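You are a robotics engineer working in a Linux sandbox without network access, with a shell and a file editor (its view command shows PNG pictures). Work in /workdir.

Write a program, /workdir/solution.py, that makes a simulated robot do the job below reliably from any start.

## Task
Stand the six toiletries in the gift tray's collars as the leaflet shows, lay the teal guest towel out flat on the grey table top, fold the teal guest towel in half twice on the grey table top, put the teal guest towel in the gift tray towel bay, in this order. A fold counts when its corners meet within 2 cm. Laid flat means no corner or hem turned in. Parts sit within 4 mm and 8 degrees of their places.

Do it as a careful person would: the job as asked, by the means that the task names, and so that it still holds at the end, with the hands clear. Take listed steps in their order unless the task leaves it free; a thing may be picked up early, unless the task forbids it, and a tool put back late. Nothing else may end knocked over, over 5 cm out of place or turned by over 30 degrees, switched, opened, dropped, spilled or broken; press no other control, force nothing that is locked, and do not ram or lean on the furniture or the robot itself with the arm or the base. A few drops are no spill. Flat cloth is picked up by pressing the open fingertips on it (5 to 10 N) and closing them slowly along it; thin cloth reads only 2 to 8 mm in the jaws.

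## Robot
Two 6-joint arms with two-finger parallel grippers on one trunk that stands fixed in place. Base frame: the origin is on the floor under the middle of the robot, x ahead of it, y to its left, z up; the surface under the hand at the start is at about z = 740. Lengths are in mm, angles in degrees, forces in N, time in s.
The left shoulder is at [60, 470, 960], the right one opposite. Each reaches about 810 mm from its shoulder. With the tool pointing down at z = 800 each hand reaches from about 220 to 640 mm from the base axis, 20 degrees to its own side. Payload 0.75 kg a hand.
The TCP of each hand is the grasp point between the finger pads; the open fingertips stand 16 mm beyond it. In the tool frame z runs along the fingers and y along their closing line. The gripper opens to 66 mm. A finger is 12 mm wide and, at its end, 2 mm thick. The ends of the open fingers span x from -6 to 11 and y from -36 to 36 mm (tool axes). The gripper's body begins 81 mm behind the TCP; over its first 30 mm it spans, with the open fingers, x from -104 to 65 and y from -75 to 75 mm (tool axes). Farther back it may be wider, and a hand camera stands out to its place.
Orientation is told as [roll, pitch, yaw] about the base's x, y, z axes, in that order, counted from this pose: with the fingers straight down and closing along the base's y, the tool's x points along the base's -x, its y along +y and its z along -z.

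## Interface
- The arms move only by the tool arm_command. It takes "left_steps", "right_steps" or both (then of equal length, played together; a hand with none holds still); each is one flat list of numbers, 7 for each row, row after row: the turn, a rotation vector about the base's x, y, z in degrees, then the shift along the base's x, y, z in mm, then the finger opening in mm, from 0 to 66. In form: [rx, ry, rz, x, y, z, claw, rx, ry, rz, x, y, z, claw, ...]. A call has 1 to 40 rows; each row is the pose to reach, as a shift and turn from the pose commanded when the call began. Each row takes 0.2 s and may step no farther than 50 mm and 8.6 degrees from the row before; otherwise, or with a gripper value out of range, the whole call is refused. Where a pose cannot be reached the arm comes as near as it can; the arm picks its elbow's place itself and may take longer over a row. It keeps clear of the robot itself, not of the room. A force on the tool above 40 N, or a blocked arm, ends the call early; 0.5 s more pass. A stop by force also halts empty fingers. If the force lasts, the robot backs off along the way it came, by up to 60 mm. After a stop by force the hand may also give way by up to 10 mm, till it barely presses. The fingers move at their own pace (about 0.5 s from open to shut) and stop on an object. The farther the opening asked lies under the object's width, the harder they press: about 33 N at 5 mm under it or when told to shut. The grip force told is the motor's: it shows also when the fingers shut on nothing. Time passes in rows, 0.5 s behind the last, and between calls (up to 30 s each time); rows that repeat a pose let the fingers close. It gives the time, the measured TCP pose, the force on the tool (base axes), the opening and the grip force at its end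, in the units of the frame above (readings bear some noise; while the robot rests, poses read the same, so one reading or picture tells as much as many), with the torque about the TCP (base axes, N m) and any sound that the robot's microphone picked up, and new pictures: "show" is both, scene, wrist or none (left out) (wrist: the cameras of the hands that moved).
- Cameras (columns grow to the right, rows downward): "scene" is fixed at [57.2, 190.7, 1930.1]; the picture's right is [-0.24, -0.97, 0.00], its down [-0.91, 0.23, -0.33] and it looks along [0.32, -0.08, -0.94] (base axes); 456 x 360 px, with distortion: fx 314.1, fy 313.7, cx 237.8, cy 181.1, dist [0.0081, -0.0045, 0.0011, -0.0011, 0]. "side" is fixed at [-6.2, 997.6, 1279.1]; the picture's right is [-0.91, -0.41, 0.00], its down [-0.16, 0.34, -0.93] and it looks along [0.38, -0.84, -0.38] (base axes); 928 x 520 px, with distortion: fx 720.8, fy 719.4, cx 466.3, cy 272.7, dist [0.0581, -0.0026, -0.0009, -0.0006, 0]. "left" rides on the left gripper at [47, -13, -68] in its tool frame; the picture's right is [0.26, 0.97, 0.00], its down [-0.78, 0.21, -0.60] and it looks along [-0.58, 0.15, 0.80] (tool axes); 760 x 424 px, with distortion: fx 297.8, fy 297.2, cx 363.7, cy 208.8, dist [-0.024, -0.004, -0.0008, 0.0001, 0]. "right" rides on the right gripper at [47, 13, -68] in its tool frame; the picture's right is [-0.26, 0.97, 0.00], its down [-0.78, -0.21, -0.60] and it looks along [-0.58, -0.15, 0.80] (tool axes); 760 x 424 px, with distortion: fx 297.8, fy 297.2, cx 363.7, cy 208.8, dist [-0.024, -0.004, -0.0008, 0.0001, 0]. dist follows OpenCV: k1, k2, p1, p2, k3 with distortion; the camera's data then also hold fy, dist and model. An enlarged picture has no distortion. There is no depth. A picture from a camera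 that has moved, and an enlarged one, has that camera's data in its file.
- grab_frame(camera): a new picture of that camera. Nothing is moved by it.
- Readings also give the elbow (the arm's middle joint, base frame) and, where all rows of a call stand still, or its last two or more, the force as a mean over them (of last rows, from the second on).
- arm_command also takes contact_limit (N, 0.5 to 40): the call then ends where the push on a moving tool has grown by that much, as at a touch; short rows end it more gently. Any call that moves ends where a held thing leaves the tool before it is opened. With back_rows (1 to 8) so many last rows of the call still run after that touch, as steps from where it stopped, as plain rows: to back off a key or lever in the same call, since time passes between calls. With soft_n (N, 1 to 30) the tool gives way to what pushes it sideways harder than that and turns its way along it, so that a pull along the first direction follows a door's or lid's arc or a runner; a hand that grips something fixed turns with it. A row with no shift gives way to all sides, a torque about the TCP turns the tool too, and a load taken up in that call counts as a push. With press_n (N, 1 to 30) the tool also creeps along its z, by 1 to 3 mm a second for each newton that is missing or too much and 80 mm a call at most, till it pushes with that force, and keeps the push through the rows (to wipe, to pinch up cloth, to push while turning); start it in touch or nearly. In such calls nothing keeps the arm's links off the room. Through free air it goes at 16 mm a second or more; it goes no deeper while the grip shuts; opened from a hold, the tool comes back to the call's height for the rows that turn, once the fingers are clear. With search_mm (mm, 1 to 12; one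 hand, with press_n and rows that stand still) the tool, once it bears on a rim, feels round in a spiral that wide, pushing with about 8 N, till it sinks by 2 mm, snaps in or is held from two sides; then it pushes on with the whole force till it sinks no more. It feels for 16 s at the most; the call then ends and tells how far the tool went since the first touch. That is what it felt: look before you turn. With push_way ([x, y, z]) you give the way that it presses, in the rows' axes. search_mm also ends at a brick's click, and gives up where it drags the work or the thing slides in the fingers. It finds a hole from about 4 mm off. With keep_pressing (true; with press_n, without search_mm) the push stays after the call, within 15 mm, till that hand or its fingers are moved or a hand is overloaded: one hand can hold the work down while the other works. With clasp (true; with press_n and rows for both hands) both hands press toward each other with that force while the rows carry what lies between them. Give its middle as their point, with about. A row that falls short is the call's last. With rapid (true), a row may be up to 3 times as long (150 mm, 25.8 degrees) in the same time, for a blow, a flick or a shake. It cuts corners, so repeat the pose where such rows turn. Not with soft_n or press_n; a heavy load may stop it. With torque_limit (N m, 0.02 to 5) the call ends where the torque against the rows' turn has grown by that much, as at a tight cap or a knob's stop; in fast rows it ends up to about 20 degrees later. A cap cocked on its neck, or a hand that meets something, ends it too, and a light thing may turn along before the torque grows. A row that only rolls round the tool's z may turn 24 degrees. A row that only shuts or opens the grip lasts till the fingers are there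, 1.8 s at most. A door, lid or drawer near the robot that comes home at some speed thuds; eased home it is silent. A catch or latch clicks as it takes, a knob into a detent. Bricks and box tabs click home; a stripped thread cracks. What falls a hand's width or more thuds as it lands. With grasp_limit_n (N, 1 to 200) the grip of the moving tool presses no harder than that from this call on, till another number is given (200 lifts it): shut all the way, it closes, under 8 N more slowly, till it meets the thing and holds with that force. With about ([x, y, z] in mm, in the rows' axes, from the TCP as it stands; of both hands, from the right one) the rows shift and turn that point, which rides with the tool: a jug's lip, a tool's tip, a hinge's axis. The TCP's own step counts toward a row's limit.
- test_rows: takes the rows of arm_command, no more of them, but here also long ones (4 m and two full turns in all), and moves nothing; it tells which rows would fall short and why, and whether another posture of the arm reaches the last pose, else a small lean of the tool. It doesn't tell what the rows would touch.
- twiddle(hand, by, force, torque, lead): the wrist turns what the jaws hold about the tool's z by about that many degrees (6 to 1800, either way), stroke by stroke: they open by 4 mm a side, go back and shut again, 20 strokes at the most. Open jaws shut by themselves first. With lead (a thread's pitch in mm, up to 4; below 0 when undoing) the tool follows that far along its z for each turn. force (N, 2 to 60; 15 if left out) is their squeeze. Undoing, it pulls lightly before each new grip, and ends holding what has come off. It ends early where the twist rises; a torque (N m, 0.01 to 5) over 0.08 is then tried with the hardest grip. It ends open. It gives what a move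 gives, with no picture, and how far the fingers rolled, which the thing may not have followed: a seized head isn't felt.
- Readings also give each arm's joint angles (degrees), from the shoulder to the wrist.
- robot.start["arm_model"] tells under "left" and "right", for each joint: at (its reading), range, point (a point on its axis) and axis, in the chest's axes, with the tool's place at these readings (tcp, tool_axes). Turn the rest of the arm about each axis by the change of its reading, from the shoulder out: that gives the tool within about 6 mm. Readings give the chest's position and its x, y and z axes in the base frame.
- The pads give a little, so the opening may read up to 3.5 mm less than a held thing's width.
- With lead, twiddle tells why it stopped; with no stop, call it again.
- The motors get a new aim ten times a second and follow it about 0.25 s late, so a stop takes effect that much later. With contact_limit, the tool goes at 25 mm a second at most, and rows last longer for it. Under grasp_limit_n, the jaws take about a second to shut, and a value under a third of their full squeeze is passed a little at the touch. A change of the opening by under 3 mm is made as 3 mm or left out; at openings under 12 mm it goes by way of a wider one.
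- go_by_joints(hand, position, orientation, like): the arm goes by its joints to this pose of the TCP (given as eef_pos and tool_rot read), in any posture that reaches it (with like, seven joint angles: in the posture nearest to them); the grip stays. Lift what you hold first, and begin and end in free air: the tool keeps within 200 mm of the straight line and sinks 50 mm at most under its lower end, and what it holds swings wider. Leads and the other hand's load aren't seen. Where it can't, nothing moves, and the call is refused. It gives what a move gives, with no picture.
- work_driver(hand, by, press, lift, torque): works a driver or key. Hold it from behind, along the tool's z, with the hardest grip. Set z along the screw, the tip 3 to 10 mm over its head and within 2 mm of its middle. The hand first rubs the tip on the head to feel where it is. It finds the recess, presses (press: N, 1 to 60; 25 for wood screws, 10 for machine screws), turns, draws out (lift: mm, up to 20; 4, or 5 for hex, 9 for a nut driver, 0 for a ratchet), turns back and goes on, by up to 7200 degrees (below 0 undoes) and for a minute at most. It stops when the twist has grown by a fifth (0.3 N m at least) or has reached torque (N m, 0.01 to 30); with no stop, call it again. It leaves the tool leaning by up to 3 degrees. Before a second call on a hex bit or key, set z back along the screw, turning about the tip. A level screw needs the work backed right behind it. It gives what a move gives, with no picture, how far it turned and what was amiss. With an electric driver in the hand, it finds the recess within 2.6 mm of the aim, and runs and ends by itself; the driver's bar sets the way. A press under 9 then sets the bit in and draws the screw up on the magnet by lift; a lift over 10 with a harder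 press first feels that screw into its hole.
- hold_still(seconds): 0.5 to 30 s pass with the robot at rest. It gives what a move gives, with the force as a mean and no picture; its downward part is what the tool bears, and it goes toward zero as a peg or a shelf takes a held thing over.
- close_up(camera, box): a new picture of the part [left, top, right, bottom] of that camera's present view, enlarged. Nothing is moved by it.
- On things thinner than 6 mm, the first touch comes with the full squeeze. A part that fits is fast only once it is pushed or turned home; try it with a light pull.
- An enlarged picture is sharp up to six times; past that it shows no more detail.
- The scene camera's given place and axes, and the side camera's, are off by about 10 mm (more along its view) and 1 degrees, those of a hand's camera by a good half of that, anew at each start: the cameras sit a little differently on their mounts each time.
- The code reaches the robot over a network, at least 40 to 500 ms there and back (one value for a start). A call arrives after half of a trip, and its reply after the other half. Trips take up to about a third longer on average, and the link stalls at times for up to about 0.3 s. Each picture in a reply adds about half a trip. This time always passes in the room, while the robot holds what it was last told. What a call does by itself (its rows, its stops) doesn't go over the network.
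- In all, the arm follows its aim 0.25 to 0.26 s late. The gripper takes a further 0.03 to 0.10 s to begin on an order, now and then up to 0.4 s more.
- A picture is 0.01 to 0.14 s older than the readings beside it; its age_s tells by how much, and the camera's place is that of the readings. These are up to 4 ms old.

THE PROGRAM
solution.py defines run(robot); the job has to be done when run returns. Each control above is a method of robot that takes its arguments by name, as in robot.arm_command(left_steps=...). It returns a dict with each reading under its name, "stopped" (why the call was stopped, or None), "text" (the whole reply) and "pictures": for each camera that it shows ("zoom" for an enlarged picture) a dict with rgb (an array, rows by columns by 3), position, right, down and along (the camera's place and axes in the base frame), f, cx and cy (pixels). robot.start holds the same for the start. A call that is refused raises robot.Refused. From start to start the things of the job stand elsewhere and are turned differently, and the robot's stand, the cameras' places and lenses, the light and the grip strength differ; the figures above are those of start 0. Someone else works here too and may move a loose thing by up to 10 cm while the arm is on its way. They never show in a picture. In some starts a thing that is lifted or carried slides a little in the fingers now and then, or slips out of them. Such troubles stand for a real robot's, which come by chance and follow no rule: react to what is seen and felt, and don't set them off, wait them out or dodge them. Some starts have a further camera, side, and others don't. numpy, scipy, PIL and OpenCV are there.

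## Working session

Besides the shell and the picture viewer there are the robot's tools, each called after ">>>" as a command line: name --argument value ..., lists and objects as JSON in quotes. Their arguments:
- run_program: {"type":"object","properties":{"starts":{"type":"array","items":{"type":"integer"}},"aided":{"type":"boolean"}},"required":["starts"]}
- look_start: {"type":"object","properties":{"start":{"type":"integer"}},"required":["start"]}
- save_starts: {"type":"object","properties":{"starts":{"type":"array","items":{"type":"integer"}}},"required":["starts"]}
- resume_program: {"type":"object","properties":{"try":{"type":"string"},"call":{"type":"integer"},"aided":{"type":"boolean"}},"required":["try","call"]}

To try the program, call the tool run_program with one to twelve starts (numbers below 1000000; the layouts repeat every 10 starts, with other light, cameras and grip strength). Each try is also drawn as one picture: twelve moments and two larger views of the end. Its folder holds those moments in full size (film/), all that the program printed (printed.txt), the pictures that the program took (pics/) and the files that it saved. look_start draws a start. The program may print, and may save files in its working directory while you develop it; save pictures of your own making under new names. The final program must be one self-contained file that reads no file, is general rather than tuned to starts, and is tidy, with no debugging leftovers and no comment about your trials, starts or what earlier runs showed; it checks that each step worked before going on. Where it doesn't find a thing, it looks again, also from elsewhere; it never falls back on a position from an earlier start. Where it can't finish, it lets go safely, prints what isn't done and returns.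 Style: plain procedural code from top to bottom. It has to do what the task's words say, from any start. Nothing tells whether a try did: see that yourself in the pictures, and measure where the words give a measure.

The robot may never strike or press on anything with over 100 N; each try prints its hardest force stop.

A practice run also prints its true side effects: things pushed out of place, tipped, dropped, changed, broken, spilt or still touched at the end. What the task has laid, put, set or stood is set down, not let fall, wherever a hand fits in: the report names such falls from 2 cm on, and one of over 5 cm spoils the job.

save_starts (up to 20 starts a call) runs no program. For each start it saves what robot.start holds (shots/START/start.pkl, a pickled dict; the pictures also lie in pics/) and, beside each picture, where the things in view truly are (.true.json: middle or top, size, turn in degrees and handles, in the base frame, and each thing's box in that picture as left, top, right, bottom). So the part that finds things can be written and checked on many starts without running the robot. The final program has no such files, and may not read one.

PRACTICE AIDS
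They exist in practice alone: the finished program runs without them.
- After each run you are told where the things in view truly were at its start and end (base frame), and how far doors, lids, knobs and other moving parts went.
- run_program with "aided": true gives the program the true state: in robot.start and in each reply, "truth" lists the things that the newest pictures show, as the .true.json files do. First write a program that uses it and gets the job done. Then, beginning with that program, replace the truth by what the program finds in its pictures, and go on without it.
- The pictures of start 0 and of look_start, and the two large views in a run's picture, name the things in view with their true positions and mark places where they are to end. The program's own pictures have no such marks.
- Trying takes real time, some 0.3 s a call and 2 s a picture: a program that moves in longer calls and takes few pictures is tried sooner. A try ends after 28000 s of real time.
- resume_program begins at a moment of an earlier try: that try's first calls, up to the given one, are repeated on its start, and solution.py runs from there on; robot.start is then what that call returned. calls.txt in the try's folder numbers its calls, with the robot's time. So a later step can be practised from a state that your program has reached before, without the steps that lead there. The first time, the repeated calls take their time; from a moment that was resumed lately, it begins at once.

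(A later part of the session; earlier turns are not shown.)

```bash
cd /workdir && cat src/b_vision.py && cat exp/base.py && cat vis0.py && cat mont.py
```

```text
# ---------------------------------------------------------------- pictures

def camera_pose(picture):
    u, _, v = np.linalg.svd(np.array([picture["right"], picture["down"], picture["along"]], float).T)
    return np.array(picture["position"], float), u @ v


def set_up_cameras(robot):
    S["camera"] = {}
    for name in ("scene",) + HANDS:
        picture = robot.start["pictures"][name]
        pose = camera_pose(picture)
        if name in HANDS:
            pose = chain(inverse(hand_pose(name)), pose)
        S["camera"][name] = dict(given=pose, error=np.zeros(6), lens=lens_of(picture), balance=np.ones(3))


def lens_of(picture):
    return dict(focus=np.array([picture["f"], picture.get("fy", picture["f"])]),
                middle=np.array([picture["cx"], picture["cy"]]),
                dist=np.array(picture.get("dist", np.zeros(5)), float),
                size=np.array(picture["rgb"].shape[1::-1]))


def lens_pose(name, q):
    """Where a camera really is; q is what the joints of a hand's camera read."""
    camera = S["camera"][name]
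    pose = nudged(camera["given"], camera["error"])
    return chain(forward(name, q + S["arm"][name]["offsets"]), pose) if name in HANDS else pose


def view_of(name, picture):
    camera = S["camera"][name]
    q = joints(name, chain(camera_pose(picture), inverse(camera["given"]))) if name in HANDS else None
    rgb = cv2.GaussianBlur(picture["rgb"].astype(np.float32), (0, 0), 0.7)
    return dict(lens_of(picture), name=name, q=q, pose=lens_pose(name, q), raw=rgb,
                rgb=rgb * camera["balance"].astype(np.float32))


def look(name, points=None):
    """A new picture; with points, one that is enlarged as far as it can be to show them all."""
    if points is not None:
        lens = S["camera"][name]["lens"]
        pixels = project(dict(lens, pose=lens_pose(name, joints_now(name) if name in HANDS else None)), points)
        low, high = pixels.min(0), pixels.max(0)
        half = lens["size"] / 2 * max(((high - low) / lens["size"]).max(), 1 / 6)
        if (half < 0.45 * lens["size"]).all():
            middle = np.clip((low + high) / 2, half, lens["size"] - half)
            box = [int(round(v)) for v in (*(middle - half), *(middle + half))]
            return view_of(name, S["robot"].close_up(camera=name, box=box)["pictures"]["zoom"])
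    return view_of(name, S["robot"].grab_frame(camera=name)["pictures"][name])


def learn_balance(view):
    """Take the grey of the table for the camera's white."""
    pixels = view["raw"][::3, ::3].reshape(-1, 3)
    bright = pixels.max(1)
    grey = pixels[(bright > 70) & (bright < 245) & (np.ptp(pixels, axis=1) < 0.22 * bright)]
    if len(grey) > 500:
        S["camera"][view["name"]]["balance"] = np.median(grey.mean(1, keepdims=True) / grey, axis=0)
    view["rgb"] = view["raw"] * S["camera"][view["name"]]["balance"].astype(np.float32)


def project(view, points):
    local = (np.asarray(points, float) - view["pose"][0]) @ view["pose"][1]
    flat = local[..., :2] / np.maximum(local[..., 2:], 1.0)
    x, y = flat[..., 0], flat[..., 1]
    k1, k2, p1, p2, k3 = view["dist"]
    r2 = np.minimum(x * x + y * y, 3.0)
    gain = 1 + r2 * (k1 + r2 * (k2 + r2 * k3))
    bent = np.stack([x * gain + 2 * p1 * x * y + p2 * (r2 + 2 * x * x),
                     y * gain + 2 * p2 * x * y + p1 * (r2 + 2 * y * y)], axis=-1)
    return view["middle"] + view["focus"] * bent


def on_level(view, pixels, z):
    """The points at height z that these pixels show."""
    (fx, fy), (cx, cy) = view["focus"], view["middle"]
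    flat = cv2.undistortPoints(np.array(pixels, float).reshape(-1, 1, 2).copy(),
                               np.array([[fx, 0, cx], [0, fy, cy], [0, 0, 1]]), view["dist"])[:, 0]
    rays = np.c_[flat, np.ones(len(flat))] @ view["pose"][1].T
    points = view["pose"][0] + rays * (z - view["pose"][0][2]) / np.minimum(rays[:, 2:], -0.05)
    return points.reshape(np.shape(pixels)[:-1] + (3,))


def scale_at(view, point):
    """Pixels to the mm at that point."""
    return view["focus"][0] / max(20.0, (point - view["pose"][0]) @ view["pose"][1][:, 2])


def sample(image, pixels):
    """The image's values at rows of pixels; NaN outside it."""
    return cv2.remap(image, pixels.astype(np.float32), None, cv2.INTER_LINEAR,
                     borderMode=cv2.BORDER_CONSTANT, borderValue=(np.nan,) * 3)


def tint(rgb, hue, narrow=1.5):
    """How strongly each pixel shows the hue: 0 for grey and for other hues, 0.5 for a full colour."""
    r, g, b = rgb[..., 0], rgb[..., 1], rgb[..., 2]
    total = r + g + b + 40
    u, v = (r - (g + b) / 2) / total, 0.866 * (g - b) / total
    cos, sin = np.cos(np.radians(hue)), np.sin(np.radians(hue))
    return np.maximum(u * cos + v * sin - narrow * np.abs(v * cos - u * sin), 0).astype(np.float32)


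def brightness(rgb):
    return np.log(rgb.mean(-1) + 15).astype(np.float32)


def hull_mask(view, points):
    mask = np.zeros(view["size"][::-1], np.uint8)
    pixels = np.clip(project(view, points), -5000, 5000)
    cv2.fillConvexPoly(mask, cv2.convexHull(np.round(pixels * 8).astype(np.int32)), 1, shift=3)
    return mask.astype(bool)


def grown(mask, pixels):
    size = 2 * int(round(pixels)) + 1
    return cv2.dilate(mask.astype(np.uint8), cv2.getStructuringElement(cv2.MORPH_ELLIPSE, (size, size))) > 0


# ---------------------------------------------------------------- fitting a known shape to its edges

def find_edges(view, pose, edges, reach):
    """Look across each edge, up to reach mm either way, for the steepest drop of its image.
    edges is a list of (image, least drop, points, directions along, directions outward)."""
    found = []
    zoom = max(1.0, 0.5 * view["focus"][0] / S["camera"][view["name"]]["lens"]["focus"][0])
    for image, least, points, along, outward in edges:
        if len(points) == 0:
            continue
        world = placed(pose, points)
        pixels = project(view, world)
        tangent = unit(project(view, placed(pose, points + along)) - pixels)
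        normal = tangent[:, ::-1] * [1, -1]
        normal *= np.sign(np.sum((project(view, placed(pose, points + outward)) - pixels) * normal, 1))[:, None]
        scale = np.array([scale_at(view, p) for p in world])
        half = max(2.0 * zoom, reach * np.median(scale))
        offsets = np.arange(-half - 2 * zoom, half + 2.01 * zoom, 0.5 * zoom)
        profile = sample(image, pixels[:, None] + normal[:, None] * offsets[:, None])
        drop = np.nan_to_num(profile[:, :-4] - profile[:, 4:])
        offsets = offsets[2:-2]
        best = (drop * (1 - 0.4 * (offsets / half)**2)).argmax(1)
        rows, inner = np.arange(len(best)), np.clip(best, 2, len(offsets) - 3)
        weights = np.maximum(drop[rows[:, None], inner[:, None] + np.arange(-2, 3)], 0)**2 + 1e-9
        offset = offsets[inner] + 0.5 * zoom * (weights @ np.arange(-2, 3)) / weights.sum(1)
        good = (drop[rows, best] > least) & (best == inner)
        seen = ~np.isnan(profile[:, len(offsets) // 2 + 2])
        found.append((points[good], (pixels + normal * offset[:, None])[good], (normal / scale[:, None])[good],
                      seen[seen]))
    return [np.concatenate(part) for part in zip(*found)]


def fit_edges(view, guess, outline, reaches, spread):
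    """Fit a shape's pose to the picture. outline(pose) gives its edges, spread how far the guess
    may be off (three turns, three shifts). Returns the pose, the share of the visible outline that
    agrees with it, and how firmly the picture fixes each of the six."""
    step, share, firmness = np.zeros(6), 0.0, np.zeros((6, 6))
    for reach in reaches:
        pose = nudged(guess, step)
        points, targets, normals, seen = find_edges(view, pose, outline(pose), reach)
        if len(points) < 10:
            return pose, 0.0, np.zeros((6, 6))
        noise = max(0.4, reach / 3)

        def misfit(s):
            return np.sum((project(view, placed(nudged(guess, s), points)) - targets) * normals, 1) / noise

        for _ in range(6):
            errors = misfit(step)
            slopes = np.stack([(misfit(step + 0.01 * e) - errors) / 0.01 for e in np.eye(6)], 1)
            weights = 1 / (1 + errors**2)**2
            firmness = slopes.T @ (slopes * weights[:, None])
            prior = np.diag(1 / np.square(spread))
            step = step - np.linalg.solve(firmness + prior, slopes.T @ (weights * errors) + prior @ step)
        share = np.sum(np.abs(misfit(step)) * noise < 0.8) / max(len(seen), 30)
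    return nudged(guess, step), share, firmness


def line_edges(a, b, outward, spacing=6.0):
    a, b = np.array(a, float), np.array(b, float)
    count = max(2, int(length(b - a) / spacing))
    points = a + (b - a) * ((np.arange(count) + 0.5) / count)[:, None]
    return points, np.tile(unit(b - a), (count, 1)), np.tile(outward, (count, 1)).astype(float)


def joined(edge_lists):
    return [np.concatenate(part) for part in zip(*edge_lists)]


def ring(radius, z, count=48):
    angles = np.arange(count) * 2 * np.pi / count
    return np.c_[radius * np.cos(angles), radius * np.sin(angles), np.full(count, z)]


def block(xs, ys, zs):
    return np.array([[x, y, z] for x in xs for y in ys for z in zs], float)


def silhouette(view, pose, corners, spacing=2.0):
    """Edges around a convex shape, as the camera sees it."""
    order = cv2.convexHull(project(view, placed(pose, corners)).astype(np.float32), returnPoints=False)[:, 0]
    loop = corners[np.r_[order, order[0]]]
    way = np.r_[0, np.cumsum(np.linalg.norm(np.diff(loop, axis=0), axis=1))]
    marks = np.arange(spacing / 2, way[-1], spacing)
    index = np.searchsorted(way, marks) - 1
    along = unit(loop[index + 1] - loop[index])
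    points = loop[index] + along * (marks - way[index])[:, None]
    return points, along, unit(points - corners.mean(0))


# ---------------------------------------------------------------- the fingers

FINGER_END = np.array([[9.5, 8.6, -25], [5, 1.6, 0], [5, 0, 0], [-5, 0, 0], [-11.3, 0, -25]])


def finger_edges(width):
    lines = []
    for side in (-1, 1):
        corners = (FINGER_END + Y * width / 2) * [1, side, 1]
        inside = np.array([0, side * (width / 2 + 3), -14])
        for a, b in ((0, 1), (2, 3), (3, 4)):
            lines.append(line_edges(corners[a], corners[b], unit((corners[a] + corners[b]) / 2 - inside), 1.0))
    return joined(lines)


def find_fingers(hand, views):
    """Where the open fingertips are, seen from the hand's camera, and which pixels the fingers hide."""
    light = np.max([brightness(v["rgb"]) - np.percentile(brightness(v["rgb"]), 75) for v in views], axis=0)
    view = dict(views[0], pose=(np.zeros(3), np.eye(3)))
    guess = inverse(S["camera"][hand]["given"])
    points, _, outward = edges = finger_edges(opening(hand))
    steps = np.arange(-18, 19, 1.5)
    shifts = block(steps, steps, steps[::2])[:, None]
    soft = cv2.GaussianBlur(np.clip(light, -1.2, -0.3), (0, 0), 2)
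    contrast = sum(sign * sample(soft, project(view, placed(guess, shifts + (points + sign * 2.5 * outward)[::4])))
                   for sign in (-1, 1))
    guess = placed(guess, shifts[np.nan_to_num(contrast).sum(1).argmax(), 0]), guess[1]
    dark = -np.minimum(light, -0.2).astype(np.float32)
    pose, share, _ = fit_edges(view, guess, lambda _: [(dark, 0.15, *edges)], (4, 2, 1, 1), [0.5] * 3 + [10] * 3)
    return pose, share
import numpy as np, time, pickle, os, cv2
from scipy.spatial.transform import Rotation as Rot
R0=np.diag([-1.,1.,-1.])
S={}
LOG=[]
def print(*a):
    with open('log.txt','a') as f: f.write(' '.join(str(x) for x in a)+'\n')
def rpy(r,p,y): return Rot.from_euler('xyz',[r,p,y],degrees=True).as_matrix()@R0
def ori(yaw=0,tilt=0,roll=0):
    # tilt: fingers lean toward the hand's forward direction
    return Rot.from_euler('z',yaw,degrees=True).as_matrix()@Rot.from_euler('y',-tilt,degrees=True).as_matrix()@Rot.from_euler('x',roll,degrees=True).as_matrix()@R0
def init(robot):
    S['robot']=robot; S['r']=robot.start; S['t0']=time.time()
    S['claw']={h:min(66,robot.start[h+'_opening']) for h in('left','right')}
    LOG.append(('start',robot.start))
def pose(h):
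    r=S['r']; return np.array(r[h+'_eef_pos'],float), rpy(*r[h+'_tool_rot'])
def note(tag,r):
    if 'left_eef_pos' in r: S['r']=r
    LOG.append((tag,r)); return r
def dump():
    pickle.dump(LOG,open('log.pkl','wb'))
def rows_to(h,p,R,n,claw):
    p0,Ra=pose(h)
    dp=np.zeros(3) if p is None else np.array(p,float)-p0
    rv=np.zeros(3) if R is None else Rot.from_matrix(R@Ra.T).as_rotvec(degrees=True)
    return dp,rv
def move(left=None,right=None,speed=35,show='none',tag='move',hold=0,**kw):
    goals={h:g for h,g in(('left',left),('right',right)) if g is not None}
    d={h:rows_to(h,g[0],g[1],0,0) for h,g in goals.items()}
    n=int(max(1,max(np.ceil(max(np.linalg.norm(dp)/speed,np.linalg.norm(rv)/7.5)) for dp,rv in d.values())))
    n=min(n,40-hold)
    args={}
    for h,(dp,rv) in d.items():
        if len(goals[h])>2 and goals[h][2] is not None: S['claw'][h]=goals[h][2]
        rows=[]
        for i in list(range(1,n+1))+[n]*hold: rows+=[*(rv*i/n),*(dp*i/n),S['claw'][h]]
        args[h+'_steps']=[float(v) for v in rows]
    t=time.time()
    r=note(tag,S['robot'].arm_command(show=show,**args,**kw))
    for h,g in goals.items():
        p,R=pose(h)
        print(f"#{len(LOG)-1} {tag} t={r['time']:.1f} real={time.time()-t:.1f} n={n} {h} pos={p} err={np.round(p-g[0],1) if g[0] is not None else ''} rerr={np.round(Rot.from_matrix(R@g[1].T).as_rotvec(degrees=True),1) if g[1] is not None else ''} F={r[h+'_ft_force']} open={r[h+'_opening']} grip={r[h+'_grip_force']} stop={r['stopped']}")
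    return r
def shot(cam,box=None,tag='shot'):
    t=time.time()
    r=S['robot'].grab_frame(camera=cam) if box is None else S['robot'].close_up(camera=cam,box=[int(b) for b in box])
    LOG.append((tag,dict(r,state={k:v for k,v in S['r'].items() if k not in('pictures','truth')},cam=cam)))
    print(f'#{len(LOG)-1} {tag} {cam} real={time.time()-t:.1f}')
    return r['pictures'][cam if box is None else 'zoom']
def truth(name):
    for tag,r in LOG[::-1]:
        for t in r.get('truth',[]) or []:
            if t['name']==name: return t
def project(pic,P):
    d=np.atleast_2d(P)-pic['position']; z=d@pic['along']
    return np.stack([pic['cx']+pic['f']*(d@pic['right'])/z,pic['cy']+pic['f']*(d@pic['down'])/z],-1)

def towel_shot(c=None,half=260,cam='scene',tag='towel'):
    t=truth('teal guest towel')
    if c is None: c=t['centre']
    pic=S.get(cam+'pic') or LOG[0][1]['pictures'].get(cam)
    if pic is None:
        try: pic=shot(cam)
        except Exception: return
    S[cam+'pic']=pic
    a=project(pic,np.array(c,float))[0]; k=half*pic['f']/np.linalg.norm(np.array(c)-pic['position'])
    H,W=pic['rgb'].shape[:2]
    z=shot(cam,[max(0,a[0]-k),max(0,a[1]-k*.8),min(W,a[0]+k),min(H,a[1]+k*.8)],tag=tag)
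    t=truth('teal guest towel'); print('   ',t['own_corners'],t['lies_open'],t['top_z'])
    return z
def pinch(h,p,yaw,opening=40,tilt=0,press=7):
    move(**{h:([p[0],p[1],800],ori(yaw,tilt),opening)})
    move(**{h:([p[0],p[1],770],ori(yaw,tilt))},speed=15)
    move(**{h:([p[0],p[1],770],ori(yaw,tilt))},speed=15)
    shot(h)
    r=note('press',S['robot'].arm_command(**{h+'_steps':[0,0,0,0,0,0,opening]*8},press_n=press))
    print('press',r[h+'_eef_pos'],r[h+'_ft_force'],r['stopped'],r['time'])
    shot(h)
    rows=[]
    for o in list(np.linspace(opening,0,9))[1:]+[0,0]: rows+=[0,0,0,0,0,0,float(o)]
    r=note('close',S['robot'].arm_command(**{h+'_steps':rows},press_n=press))
    print('close',r[h+'_eef_pos'],r[h+'_ft_force'],r['stopped'],r[h+'_opening'],r[h+'_grip_force'],r['time'])
    S['claw'][h]=0
    shot(h)
import numpy as np, cv2, pickle
from scipy.spatial.transform import Rotation as Rot
from scipy.ndimage import map_coordinates
R0=np.diag([-1.,1.,-1.])
def rpy(r,p,y): return Rot.from_euler('xyz',[r,p,y],degrees=True).as_matrix()@R0
def cam_of(pic):
    R=np.array([pic['right'],pic['down'],pic['along']],float); u,_,v=np.linalg.svd(R)
    return dict(pos=np.array(pic['position'],float),R=u@v,f=pic['f'],fy=pic.get('fy',pic['f']),cx=pic['cx'],cy=pic['cy'],dist=np.array(pic.get('dist',np.zeros(5)),float),rgb=pic['rgb'])
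def project(c,P):
    q=(np.asarray(P,float)-c['pos'])@c['R'].T; z=np.maximum(q[...,2],1); x=q[...,0]/z;y=q[...,1]/z
    k1,k2,p1,p2,k3=c['dist']; r2=np.minimum(x*x+y*y,3); g=1+r2*(k1+r2*(k2+r2*k3))
    return np.stack([c['cx']+c['f']*(x*g+2*p1*x*y+p2*(r2+2*x*x)),c['cy']+c['fy']*(y*g+p1*(r2+2*y*y)+2*p2*x*y)],-1)
def moved(c,x):
    return dict(c,pos=c['pos']+x[3:6],R=c['R']@Rot.from_rotvec(x[:3],degrees=True).as_matrix().T)
def sample(im,uv):
    return cv2.remap(im,uv[...,0].astype(np.float32),uv[...,1].astype(np.float32),cv2.INTER_LINEAR,borderMode=cv2.BORDER_CONSTANT,borderValue=float('nan') if im.dtype==np.float32 else 0)
def box_outline(c,T,n=40):
    P=[];N=[]
    for ax in (0,1):
        for s in(-1,1):
            for t in np.linspace(-135,135,n):
                p=np.zeros(3);p[ax]=140*s;p[1-ax]=t; nn=np.zeros(3);nn[ax]=s
                p[:2]+=T[:2]; p[2]=740 if (c['pos']-p)@nn>0 else 770
                P.append(p);N.append(nn)
    return np.array(P),np.array(N)
def fit_tray(c,T):
    f=cv2.GaussianBlur(c['rgb'].astype(np.float32),(0,0),0.7); s=f.sum(2)+1
    w=(f[...,0]-f[...,2])/s; w[s<170]=np.nan; w[f[...,1]>f[...,0]+10]=np.nan
    x=np.zeros(6); k=c['f']/298
    for rng in (40,30,15,8,4,3,3):
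        cc=moved(c,x); P,N=box_outline(cc,T); uv=project(cc,P); t=project(cc,P+np.cross(N,[0,0,1]))-uv
        n=np.stack([t[:,1],-t[:,0]],1); n/=np.linalg.norm(n,axis=1,keepdims=True); n*=np.sign(((project(cc,P+N)-uv)*n).sum(1))[:,None]
        d=np.arange(-rng*k-2,rng*k+2.01,.5); pr=sample(w,uv[:,None]+n[:,None]*d[None,:,None])
        g=pr[:,:-4]-pr[:,4:]; g=np.where(np.isnan(g)|(pr[:,4:]>0.14),0,g); j=g.argmax(1); ok=(g.max(1)>0.07)&(j>1)&(j<g.shape[1]-2)
        j=np.clip(j,2,g.shape[1]-3); I=np.arange(len(j)); ww=np.stack([np.maximum(g[I,j+a],0) for a in range(-2,3)],1)+1e-9
        off=d[j+2]+.5*(ww@np.arange(-2,3))/ww.sum(1); tgt=uv+n*off[:,None]
        from scipy.optimize import least_squares
        r=least_squares(lambda y:np.r_[((project(moved(c,y),P[ok])-tgt[ok])*n[ok]).sum(1)/k,y[:3]/10,y[3:]/(5 if rng>10 else 30)],x,loss='soft_l1',f_scale=max(.3,rng/10)); x=r.x
    return x,ok.sum(),np.median(np.abs(r.fun[:-6])),np.sqrt(np.diag(np.linalg.inv(r.jac.T@r.jac)))*.3
def ortho(c,x0,x1,y0,y1,z,res):
    X,Y=np.meshgrid(np.arange(x1,x0,-res),np.arange(y1,y0,-res),indexing='ij')
    return sample(c['rgb'],project(c,np.stack([X,Y,X*0+z],-1)))
if __name__=='__main__':
  for st in (0,4,7):
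    L=pickle.load(open(f'runs/004_start{st}/log.pkl','rb'))
    T=np.array([t for t in L[0][1]['truth'] if t['name']=='gift tray'][0]['centre'])
    for i,(tag,r) in enumerate(L):
        if tag!='tray': continue
        c=cam_of(r['pictures']['right']); x,n,res,sd=fit_tray(c,T); s=r['state']
        Rt=rpy(*s['right_tool_rot']); tcp=np.array(s['right_eef_pos']); dR=Rot.from_rotvec(x[:3],degrees=True).as_matrix()
        dt=c['pos']+x[3:]+dR@(tcp-c['pos'])-tcp
        print(st,i,np.round(tcp).astype(int),np.round(s['right_tool_rot'][1:]).astype(int),'rot',np.round(x[:3],1),'tool',np.round(Rt.T@x[:3],1),'dtcp',np.round(dt,1),n,round(res,2),'sd',np.round(sd[:3].max(),1),np.round(sd[3:].max(),1))
import sys,cv2,numpy as np,glob
def mont(files,out,cols=3,w=600,label=True):
    ims=[]
    for f in files:
        im=cv2.imread(f) if isinstance(f,str) else f
        h=int(im.shape[0]*w/im.shape[1]); im=cv2.resize(im,(w,h),interpolation=cv2.INTER_AREA if w<im.shape[1] else cv2.INTER_CUBIC)
        if label and isinstance(f,str): cv2.putText(im,f.split('/')[1][:14]+' '+f.split('/')[-1][:-4],(3,14),0,0.45,(0,0,255),1)
        ims.append(im)
    H=max(i.shape[0] for i in ims)
    ims=[np.vstack([i,np.zeros((H-i.shape[0],w,3),np.uint8)]) for i in ims]
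    while len(ims)%cols: ims.append(np.zeros((H,w,3),np.uint8))
    cv2.imwrite(out,np.vstack([np.hstack(ims[i:i+cols]) for i in range(0,len(ims),cols)]))
if __name__=='__main__':
    mont(sys.argv[4:],sys.argv[1],int(sys.argv[2]),int(sys.argv[3]))
```

View /workdir/start0/pics/000_scene.png

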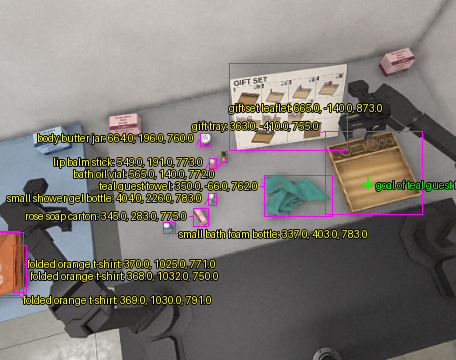

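View /workdir/start0/pics/000_side.png

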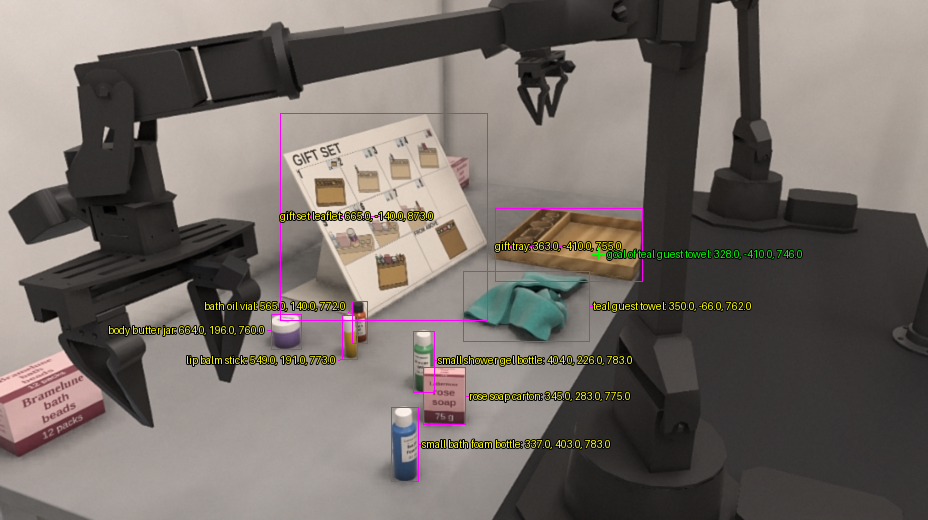

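```bash
cd /workdir && cat shots/0/pics/000_scene.true.json | head -c 5000; ls shots/0 shots/0/pics; ls runs/004_start0/pics runs/005_start0/pics; cat t6.py t7.py cal0.py
```

```text
{"time_s": 0.0, "things": [{"name": "small shower gel bottle", "centre": [404.0, 226.0, 783.0], "size": [28.0, 28.0, 86.0], "yaw": 6.0, "tilt": 0, "foot_top_z": [740.0, 826.0], "box": [208, 193, 216, 205]}, {"name": "small bath foam bottle", "centre": [337.0, 403.0, 783.0], "size": [28.0, 28.0, 86.0], "yaw": -108.0, "tilt": 0, "foot_top_z": [740.0, 826.0], "box": [163, 222, 175, 233]}, {"name": "rose soap carton", "centre": [345.0, 283.0, 775.0], "size": [52.0, 24.0, 70.0], "yaw": -160.0, "tilt": 0, "foot_top_z": [740.0, 810.0], "box": [193, 208, 208, 226]}, {"name": "body butter jar", "centre": [664.0, 196.0, 760.0], "size": [42.0, 42.0, 41.0], "yaw": 5.0, "tilt": 0, "foot_top_z": [740.0, 781.0], "box": [200, 133, 211, 146]}, {"name": "lip balm stick", "centre": [549.0, 191.0, 773.0], "size": [18.0, 18.0, 66.0], "yaw": -90.0, "tilt": 0, "foot_top_z": [740.0, 806.0], "box": [209, 158, 216, 168]}, {"name": "bath oil vial", "centre": [565.0, 140.0, 772.0], "size": [22.0, 22.0, 64.0], "yaw": -149.0, "tilt": 0, "foot_top_z": [740.0, 804.0], "box": [221, 151, 227, 162]}, {"name": "teal guest towel", "centre": [350.0, -66.0, 762.0], "corners": [[292.0, -217.0, 749.0], [304.0, -212.0, 743.0], [446.0, 4.0, 743.0], [312.0, 41.0, 758.0]], "top_z": 799.0, "own_corners": [[333.0, 12.0, 743.0], [299.0, -99.0, 747.0], [292.0, -217.0, 749.0], [383.0, 17.0, 746.0]], "lies_open": 0.25, "box": [264, 175, 332, 216]}, {"name": "grey table top", "top": [528.0, -100.0, 740.0], "size": [1380.0, 700.0], "yaw": 90.0}, {"name": "gift tray towel bay", "top": [328.0, -410.0, 746.0], "size": [264.0, 194.0], "yaw": 90.0},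 {"name": "gift tray", "centre": [363.0, -410.0, 755.0], "size": [280.0, 280.0, 30.0], "yaw": -90.0, "tilt": 0, "foot_top_z": [740.0, 770.0], "box": [325, 131, 422, 214]}, {"name": "gift set leaflet", "centre": [665.0, -140.0, 873.0], "size": [420.0, 193.0, 265.0], "yaw": -96.0, "tilt": 0, "foot_top_z": [740.0, 1005.0], "box": [229, 63, 347, 150]}, {"name": "folded orange t-shirt", "centre": [369.0, 1030.0, 791.0], "size": [189.0, 229.0, 21.0], "yaw": -90.0, "tilt": 0, "foot_top_z": [779.0, 804.0], "box": [-1, 231, 19, 295]}, {"name": "folded orange t-shirt", "centre": [370.0, 1025.0, 771.0], "size": [189.0, 229.0, 21.0], "yaw": -89.0, "tilt": 0, "foot_top_z": [758.0, 783.0], "box": [-1, 232, 23, 297]}, {"name": "folded orange t-shirt", "centre": [368.0, 1032.0, 750.0], "size": [189.0, 229.0, 21.0], "yaw": -91.0, "tilt": 0, "foot_top_z": [740.0, 761.0], "box": [13, 245, 26, 292]}]}shots/0:
pics
start.pkl

shots/0/pics:
000_left.json
000_left.png
000_left.true.json
000_right.json
000_right.png
000_right.true.json
000_scene.json
000_scene.png
000_scene.true.json
000_side.json
000_side.png
000_side.true.json
runs/004_start0/pics:
000_left.json
000_left.png
000_right.json
000_right.png
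000_scene.json
000_scene.png
000_side.json
000_side.png
002_right.json
002_right.png
004_right.json
004_right.png
006_right.json
006_right.png
009_right.json
009_right.png
010_zoom.json
010_zoom.png
012_right.json
012_right.png
014_right.json
014_right.png
016_right.json
016_right.png
017_zoom.json
017_zoom.png
020_right.json
020_right.png
022_right.json
022_right.png
024_right.json
024_right.png
026_right.json
026_right.png
029_right.json
029_right.png
031_right.json
031_right.png
032_zoom.json
032_zoom.png
034_right.json
034_right.png
037_right.json
037_right.png
039_right.json
039_right.png
042_right.json
042_right.png
043_zoom.json
043_zoom.png
045_right.json
045_right.png
084_right.json
084_right.png
086_right.json
086_right.png
088_right.json
088_right.png
090_right.json
090_right.png
093_left.json
093_left.png
094_zoom.json
094_zoom.png
096_left.json
096_left.png
097_zoom.json
097_zoom.png
099_left.json
099_left.png
100_zoom.json
100_zoom.png
102_left.json
102_left.png
103_zoom.json
103_zoom.png
106_left.json
106_left.png
107_zoom.json
107_zoom.png
109_left.json
109_left.png
110_zoom.json
110_zoom.png

runs/005_start0/pics:
000_left.json
000_left.png
000_right.json
000_right.png
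000_scene.json
000_scene.png
000_side.json
000_side.png
002_zoom.json
002_zoom.png
007_right.json
007_right.png
009_right.json
009_right.png
012_right.json
012_right.png
014_right.json
014_right.png
015_zoom.json
015_zoom.png
017_zoom.json
017_zoom.png
020_zoom.json
020_zoom.png
021_right.json
021_right.png
025_zoom.json
025_zoom.png
027_zoom.json
027_zoom.png
028_zoom.json
028_zoom.png
034_zoom.json
034_zoom.png
import pickle,types,sys
exec(open('src/a_motion.py').read()+open('src/b_vision.py').read())
np.set_printoptions(suppress=True,linewidth=200,precision=2)
O=[]
for i in range(20):
    s=pickle.load(open(f'shots/{i}/start.pkl','rb')); rb=types.SimpleNamespace(start=s)
    set_up_arms(rb); set_up_cameras(rb)
    if i==0:
        for h in HANDS: print(joints_now(h),s[h+'_joint angles'],step_between(forward(h,joints_now(h)),(np.array(s[h+'_eef_pos']),attitude(0))))
    for h in HANDS:
        v=view_of(h,s['pictures'][h]); pose,share=find_fingers(h,[v])
        d=chain(S['camera'][h]['given'],pose); O.append(np.r_[turn_of(d[1]),d[0],share])
        if i in(0,4,7) or share<.8: print(i,h,O[-1])
O=np.array(O); g=O[O[:,6]>.8]; print(len(g),g.mean(0),g.std(0),np.abs(g).max(0))
import pickle,types,sys
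exec(open('src/a_motion.py').read()+open('src/b_vision.py').read().replace("[0.5] * 3 + [10] * 3)\n    return pose, share","[0.3] * 3 + [10] * 3)\n    return pose, share,view,dark"))
np.set_printoptions(suppress=True,linewidth=200,precision=2)
D=[]
for i in range(20):
    s=pickle.load(open(f'shots/{i}/start.pkl','rb')); rb=types.SimpleNamespace(start=s)
    set_up_arms(rb); set_up_cameras(rb)
    for h in HANDS:
        v=view_of(h,s['pictures'][h]); pose,share,view,dark=find_fingers(h,[v])
        if share>.85:
            P,T,N,_=find_edges(view,pose,[(dark,.15,*finger_edges(opening(h)))],1)
            D.append((view,T,inverse(S['camera'][h]['given']),pose[0],opening(h),S['camera'][h]['given']))
def poly(g,sg,w):
    a,t,s1,s2,s3=g
    return np.array([[a+s2*30,sg*(w/2+t+s3*30),-30],[a,sg*(w/2+t),0],[a,sg*w/2,0],[-a,sg*w/2,0],[-a-s1*30,sg*w/2,-30]])
def dist(C,P):
    d=[]
    for a,b in zip(P[:-1],P[1:]):
        u=b-a;t=np.clip((C-a)@u/(u@u),0,1); d.append(np.linalg.norm(C-a-t[:,None]*u,axis=1))
    return np.min(d,0)
def res(y):
    o=[]
    for k,(view,T,gs,p,w,_) in enumerate(D):
        x=y[5+6*k:11+6*k]; pose=(p+x[3:],turn(x[:3])@gs[1])
        o+=[np.minimum(*[dist(T[::3],project(view,placed(pose,poly(y[:5],sg,w)))) for sg in(-1,1)]),x[:3]*1.0]
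    return np.concatenate(o)
r=least_squares(res,np.r_[5,1.6,.25,.18,.28,np.zeros(6*len(D))],loss='soft_l1',f_scale=.4,max_nfev=25)
print(r.x[:5],np.median(np.abs(r.fun))); Xx=r.x[5:].reshape(-1,6); print(Xx.mean(0),Xx.std(0))
t=np.array([placed(d[5],d[3]+x[3:]) for d,x in zip(D,Xx)]); print(t.mean(0),t.std(0))
from vis0 import *
from scipy.optimize import least_squares
import sys
J=[0,1,3,4,5,6]
def fk(m,q):
    R=np.eye(3);t=np.zeros(3);ax=[];pt=[]
    for j in J:
        a=R@np.array(m['axis'][j]);a/=np.linalg.norm(a);p=R@np.array(m['point'][j])+t; ax.append(a);pt.append(p+[0,0,960])
        D=Rot.from_rotvec(a*(q[j]-m['at'][j]),degrees=True).as_matrix(); R=D@R;t=D@(t-p)+p
    return R@np.array(m['tcp'])+t+[0,0,960],R@np.array(m['tool_axes']).T,np.array(ax),np.array(pt)
for st in (0,4,7):
    L=pickle.load(open(f'runs/004_start{st}/log.pkl','rb')); m=L[0][1]['arm_model']['right']
    T=np.array([t for t in L[0][1]['truth'] if t['name']=='gift tray'][0]['centre'])
    D=[]
    for i,(tag,r) in enumerate(L):
        if tag!='tray': continue
        c=cam_of(r['pictures']['right']); x,n,res,sd=fit_tray(c,T); s=r['state']
        p,R,ax,pt=fk(m,s['right_joint angles'])
        if st==0 and i<12: print('fk err',np.round(p-s['right_eef_pos'],1),np.round(Rot.from_matrix(R@rpy(*s['right_tool_rot']).T).as_rotvec(degrees=True),2), np.round(R.T@(c['pos']-p),2))
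        if sd[3:].max()<2.5 and res<0.1: D.append((i,c,x,sd,p,R,ax,pt))
    def pred(y,d):
        i,c,x,sd,p,R,ax,pt=d
        g=np.array([np.cross(p-R[:,2]*120-pt[j],[0,0,-1])@ax[j] for j in range(6)])
        dq=y[:6]+np.r_[0,y[12]*g[1],y[13]*g[2],y[14]*g[3],y[14]*g[4],0]/300
        w=dq@ax+R@y[6:9]; v=np.radians(dq)@np.cross(ax,c['pos']-pt)+R@y[9:12]
        return np.r_[w,v]
    def res(y): return np.concatenate([(pred(y,d)-d[2])/np.r_[[.1]*3,[.7]*3] for d in D]+[y[:6]/5,y[6:9]/.6,y[9:12]/5,y[12:]/(1 if len(sys.argv)>1 else 1e-3)])
    r=least_squares(res,np.zeros(15)); print(st,'dq',np.round(r.x[:6],2),'mount',np.round(r.x[6:12],2),'sag',np.round(r.x[12:],2))
    print('  sd',np.round(np.sqrt(np.diag(np.linalg.inv(r.jac.T@r.jac))),2))
    E=np.array([pred(r.x,d)-d[2] for d in D]); print('  rms',np.round(np.sqrt((E**2).mean(0)),2),'max',np.round(np.abs(E).max(0),2),len(D))
```

```bash
cd /workdir && python3 mont.py v/a.png 2 760 runs/004_start0/pics/002_right.png runs/004_start0/pics/010_zoom.png runs/004_start0/pics/017_zoom.png runs/004_start0/pics/031_right.png runs/004_start0/pics/043_zoom.png runs/004_start7/pics/032_zoom.png && python3 mont.py v/b.png 3 560 runs/004_start0/pics/{094,097,100,103,107,110}_zoom.png $(ls runs/004_start7/pics/*_zoom.png | tail -6); cat exp/e1.py
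```

```text
def run(robot):
    init(robot)
    T=np.array(truth('gift tray')['centre'])
    c=T+[100,0,0]
    # tray views
    for dx,dy,z,yaw,tilt in [(-260,0,1000,0,0),(-230,0,930,0,0),(-150,0,1000,0,-25),(-120,0,880,0,0),(-120,80,880,0,0),(-120,-80,880,0,0),(-60,0,880,0,-20),(-100,-100,900,45,0),(0,-150,880,90,0),(0,-50,860,90,0),(0,50,860,90,0),(0,110,860,90,0),(0,0,860,90,0),(0,-100,860,90,0),(-100,100,900,-45,0),(-20,130,900,-90,0),(-120,0,880,0,0),(-160,0,850,0,15)]:
        move(right=([c[0]+dx,c[1]+dy,z],ori(yaw,tilt)))
        shot('right',tag='tray')
        if (dx,dy,yaw) in[(-120,0,0),(-60,0,0),(0,0,90)]: shot('right',[190,20,570,232],tag='trayz')
    # small steps
    p,R=pose('right')
    for d in [(1,0,0)]*4+[(-1,0,0)]*6+[(0,1,0)]*6+[(0,-1,0)]*6+[(0,0,1)]*4+[(0,0,-1)]*6:
        r=note('small',robot.arm_command(right_steps=[0,0,0,*d,66]))
        print(d,np.round(pose('right')[0]-p,1),r['right_tool_rot'],r['right_ft_force'])
    for claw in (45,25,0,66):
        move(right=(None,None,claw),hold=2); shot('right',tag='claw')
    for n in ['small bath foam bottle','rose soap carton','small shower gel bottle','bath oil vial','lip balm stick','body butter jar']:
        q=np.array(truth(n)['centre']); u=q[:2]-[60,470]; yaw=np.degrees(np.arctan2(u[1],u[0])); u/=np.linalg.norm(u)
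        move(left=([*(q[:2]-u*70),870],ori(yaw,10)))
        pic=shot('left',tag='item')
        a=project(pic,q)[0]
        shot('left',[max(0,a[0]-120),max(0,a[1]-70),a[0]+120,a[1]+70],tag='itemz')
    dump()[ WARN:0@0.186] global loadsave.cpp:275 findDecoder imread_('runs/004_start7/pics/032_zoom.png'): can't open/read file: check file path/integrity
Traceback (most recent call last):
  File "/workdir/mont.py", line 14, in <module>
    mont(sys.argv[4:],sys.argv[1],int(sys.argv[2]),int(sys.argv[3]))
    ~~~~^^^^^^^^^^^^^^^^^^^^^^^^^^^^^^^^^^^^^^^^^^^^^^^^^^^^^^^^^^^^
  File "/workdir/mont.py", line 6, in mont
    h=int(im.shape[0]*w/im.shape[1]); im=cv2.resize(im,(w,h),interpolation=cv2.INTER_AREA if w<im.shape[1] else cv2.INTER_CUBIC)
          ^^^^^^^^
AttributeError: 'NoneType' object has no attribute 'shape'
```

View /workdir/v/a.png

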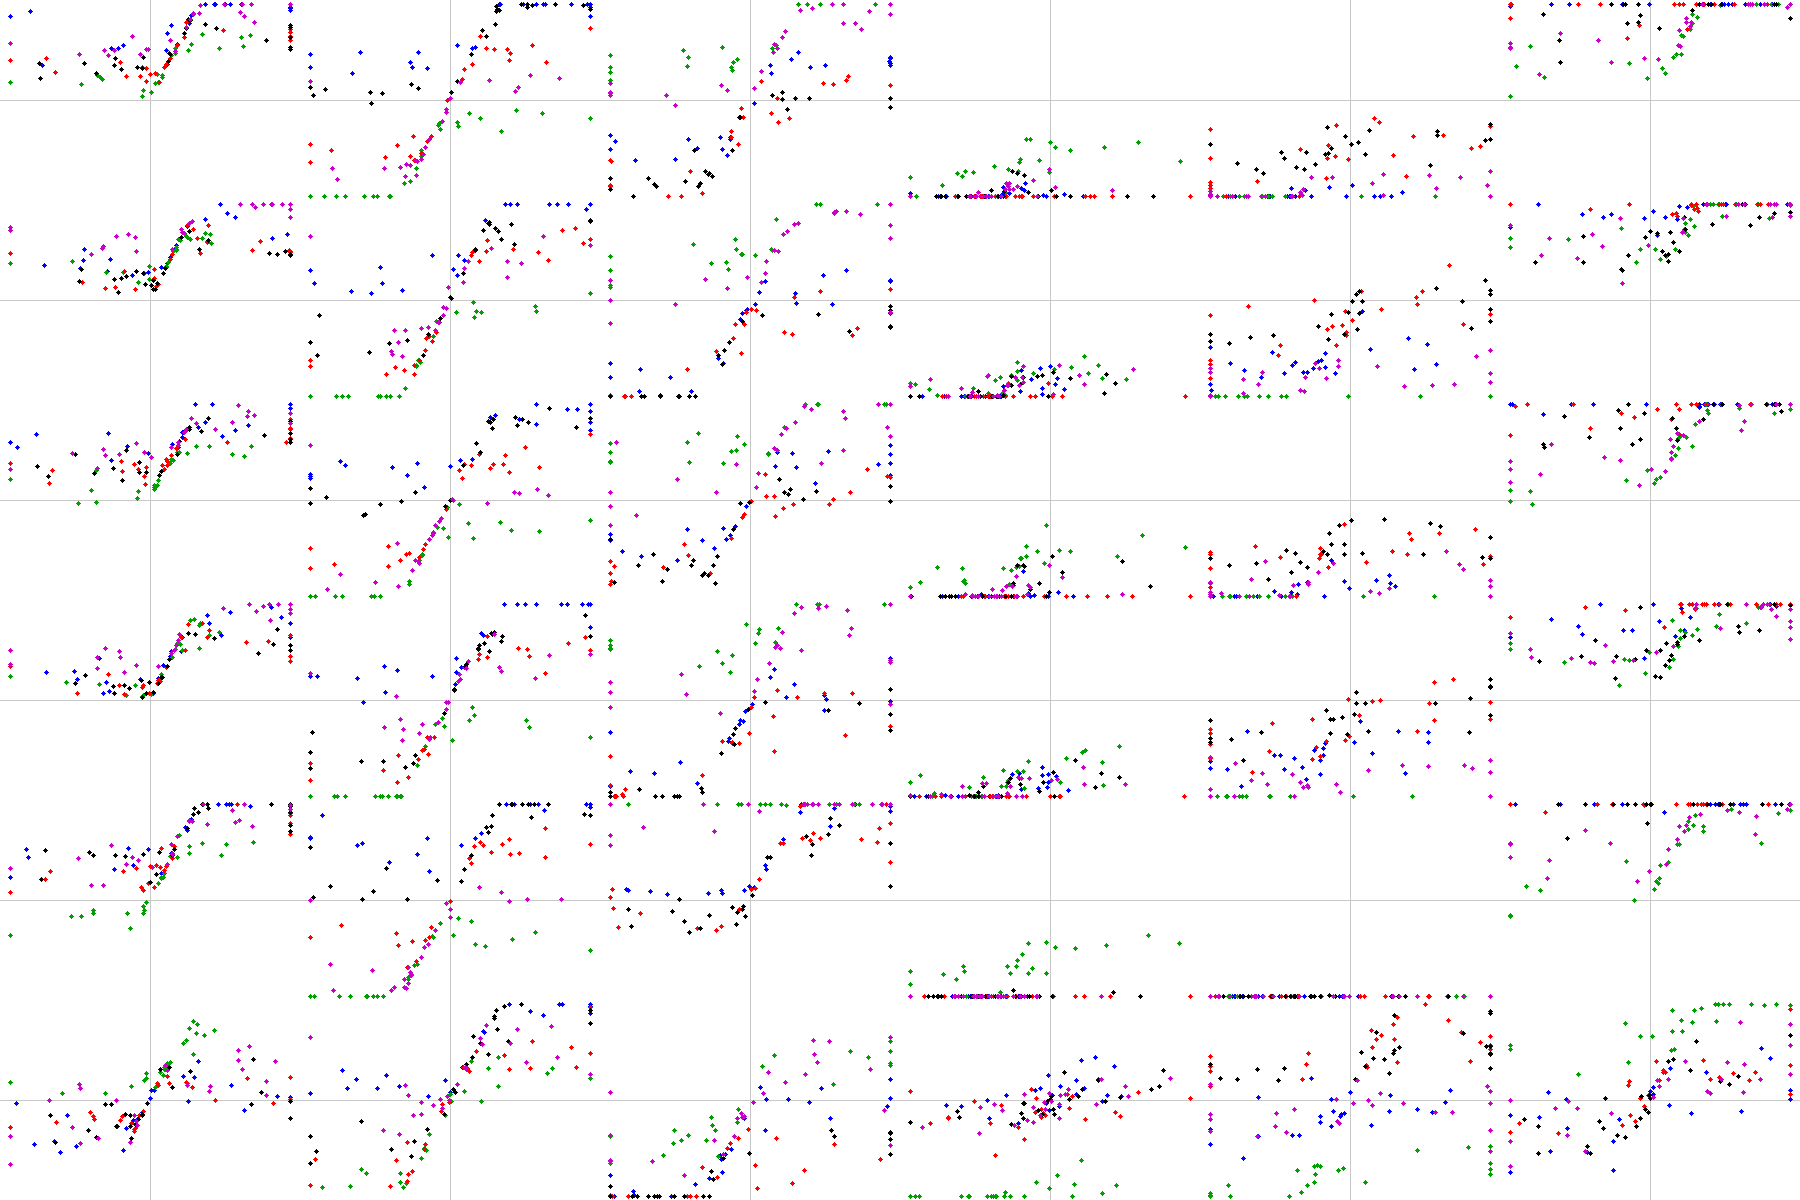

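View /workdir/v/b.png

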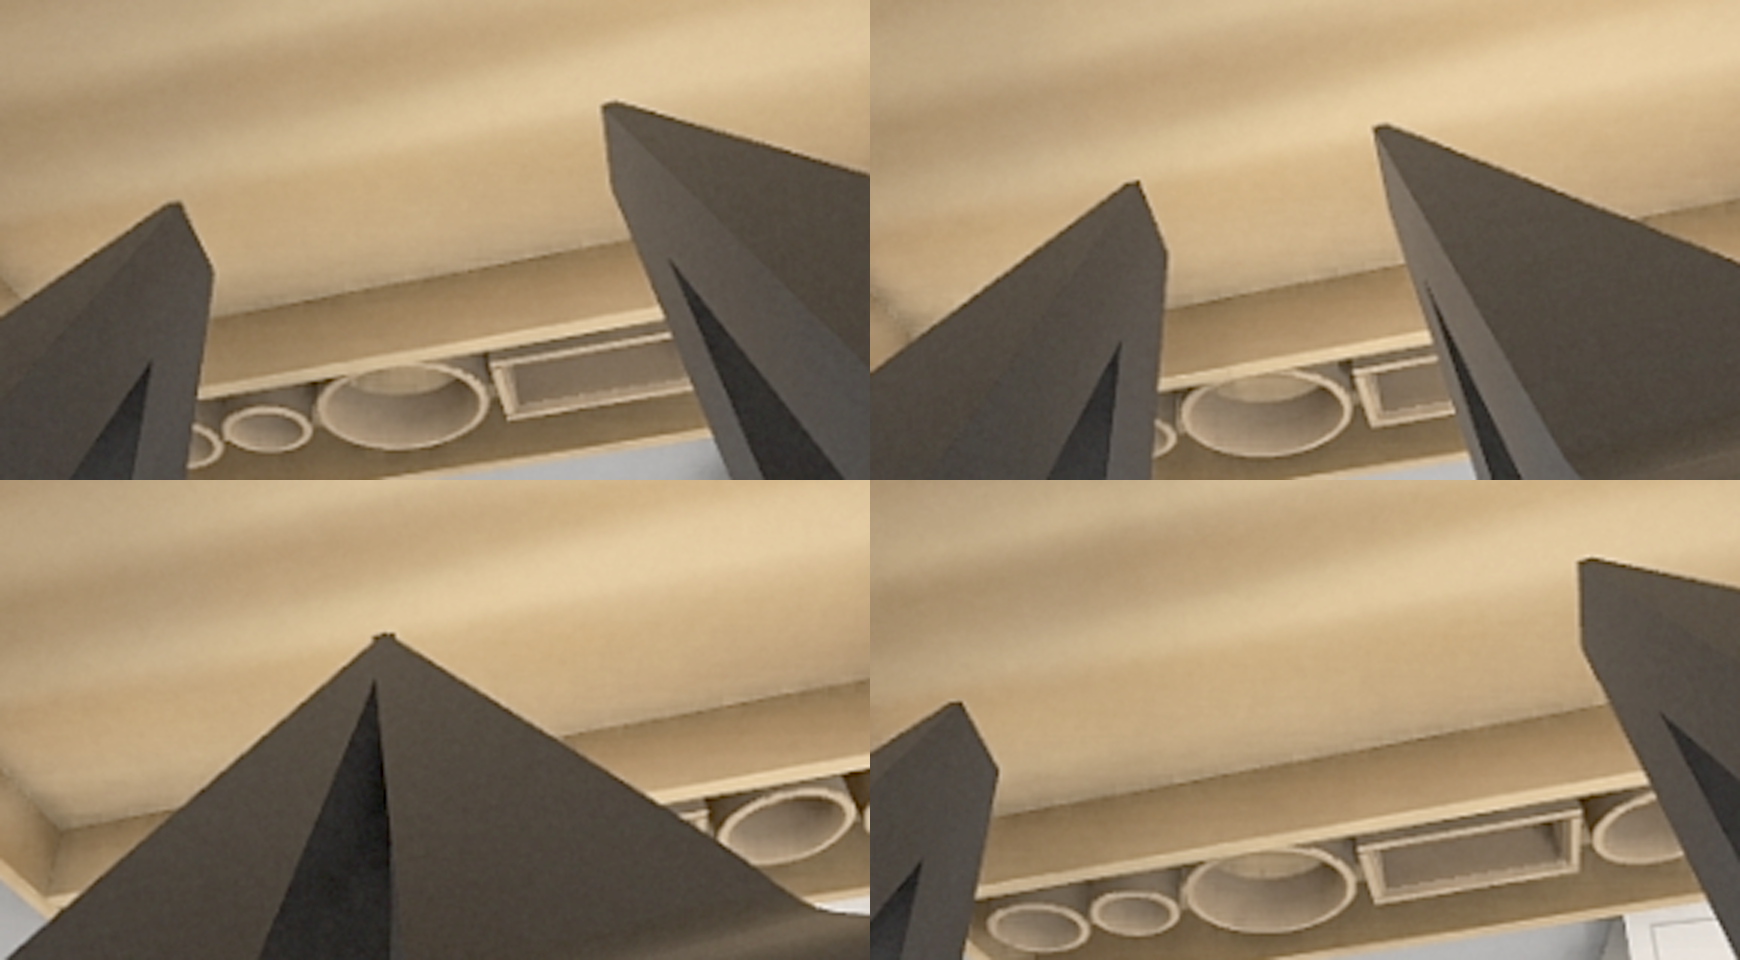

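```bash
cd /workdir && python3 mont.py v/a.png 2 760 runs/004_start0/pics/002_right.png runs/004_start0/pics/010_zoom.png runs/004_start0/pics/017_zoom.png runs/004_start0/pics/031_right.png runs/004_start0/pics/043_zoom.png $(ls runs/004_start7/pics/*_zoom.png | sed -n 3p) ; python3 mont.py v/b.png 3 560 runs/004_start0/pics/{094,097,100,103,107,110}_zoom.png $(ls runs/004_start7/pics/*_zoom.png | tail -6)
```

```text
(no output)
```

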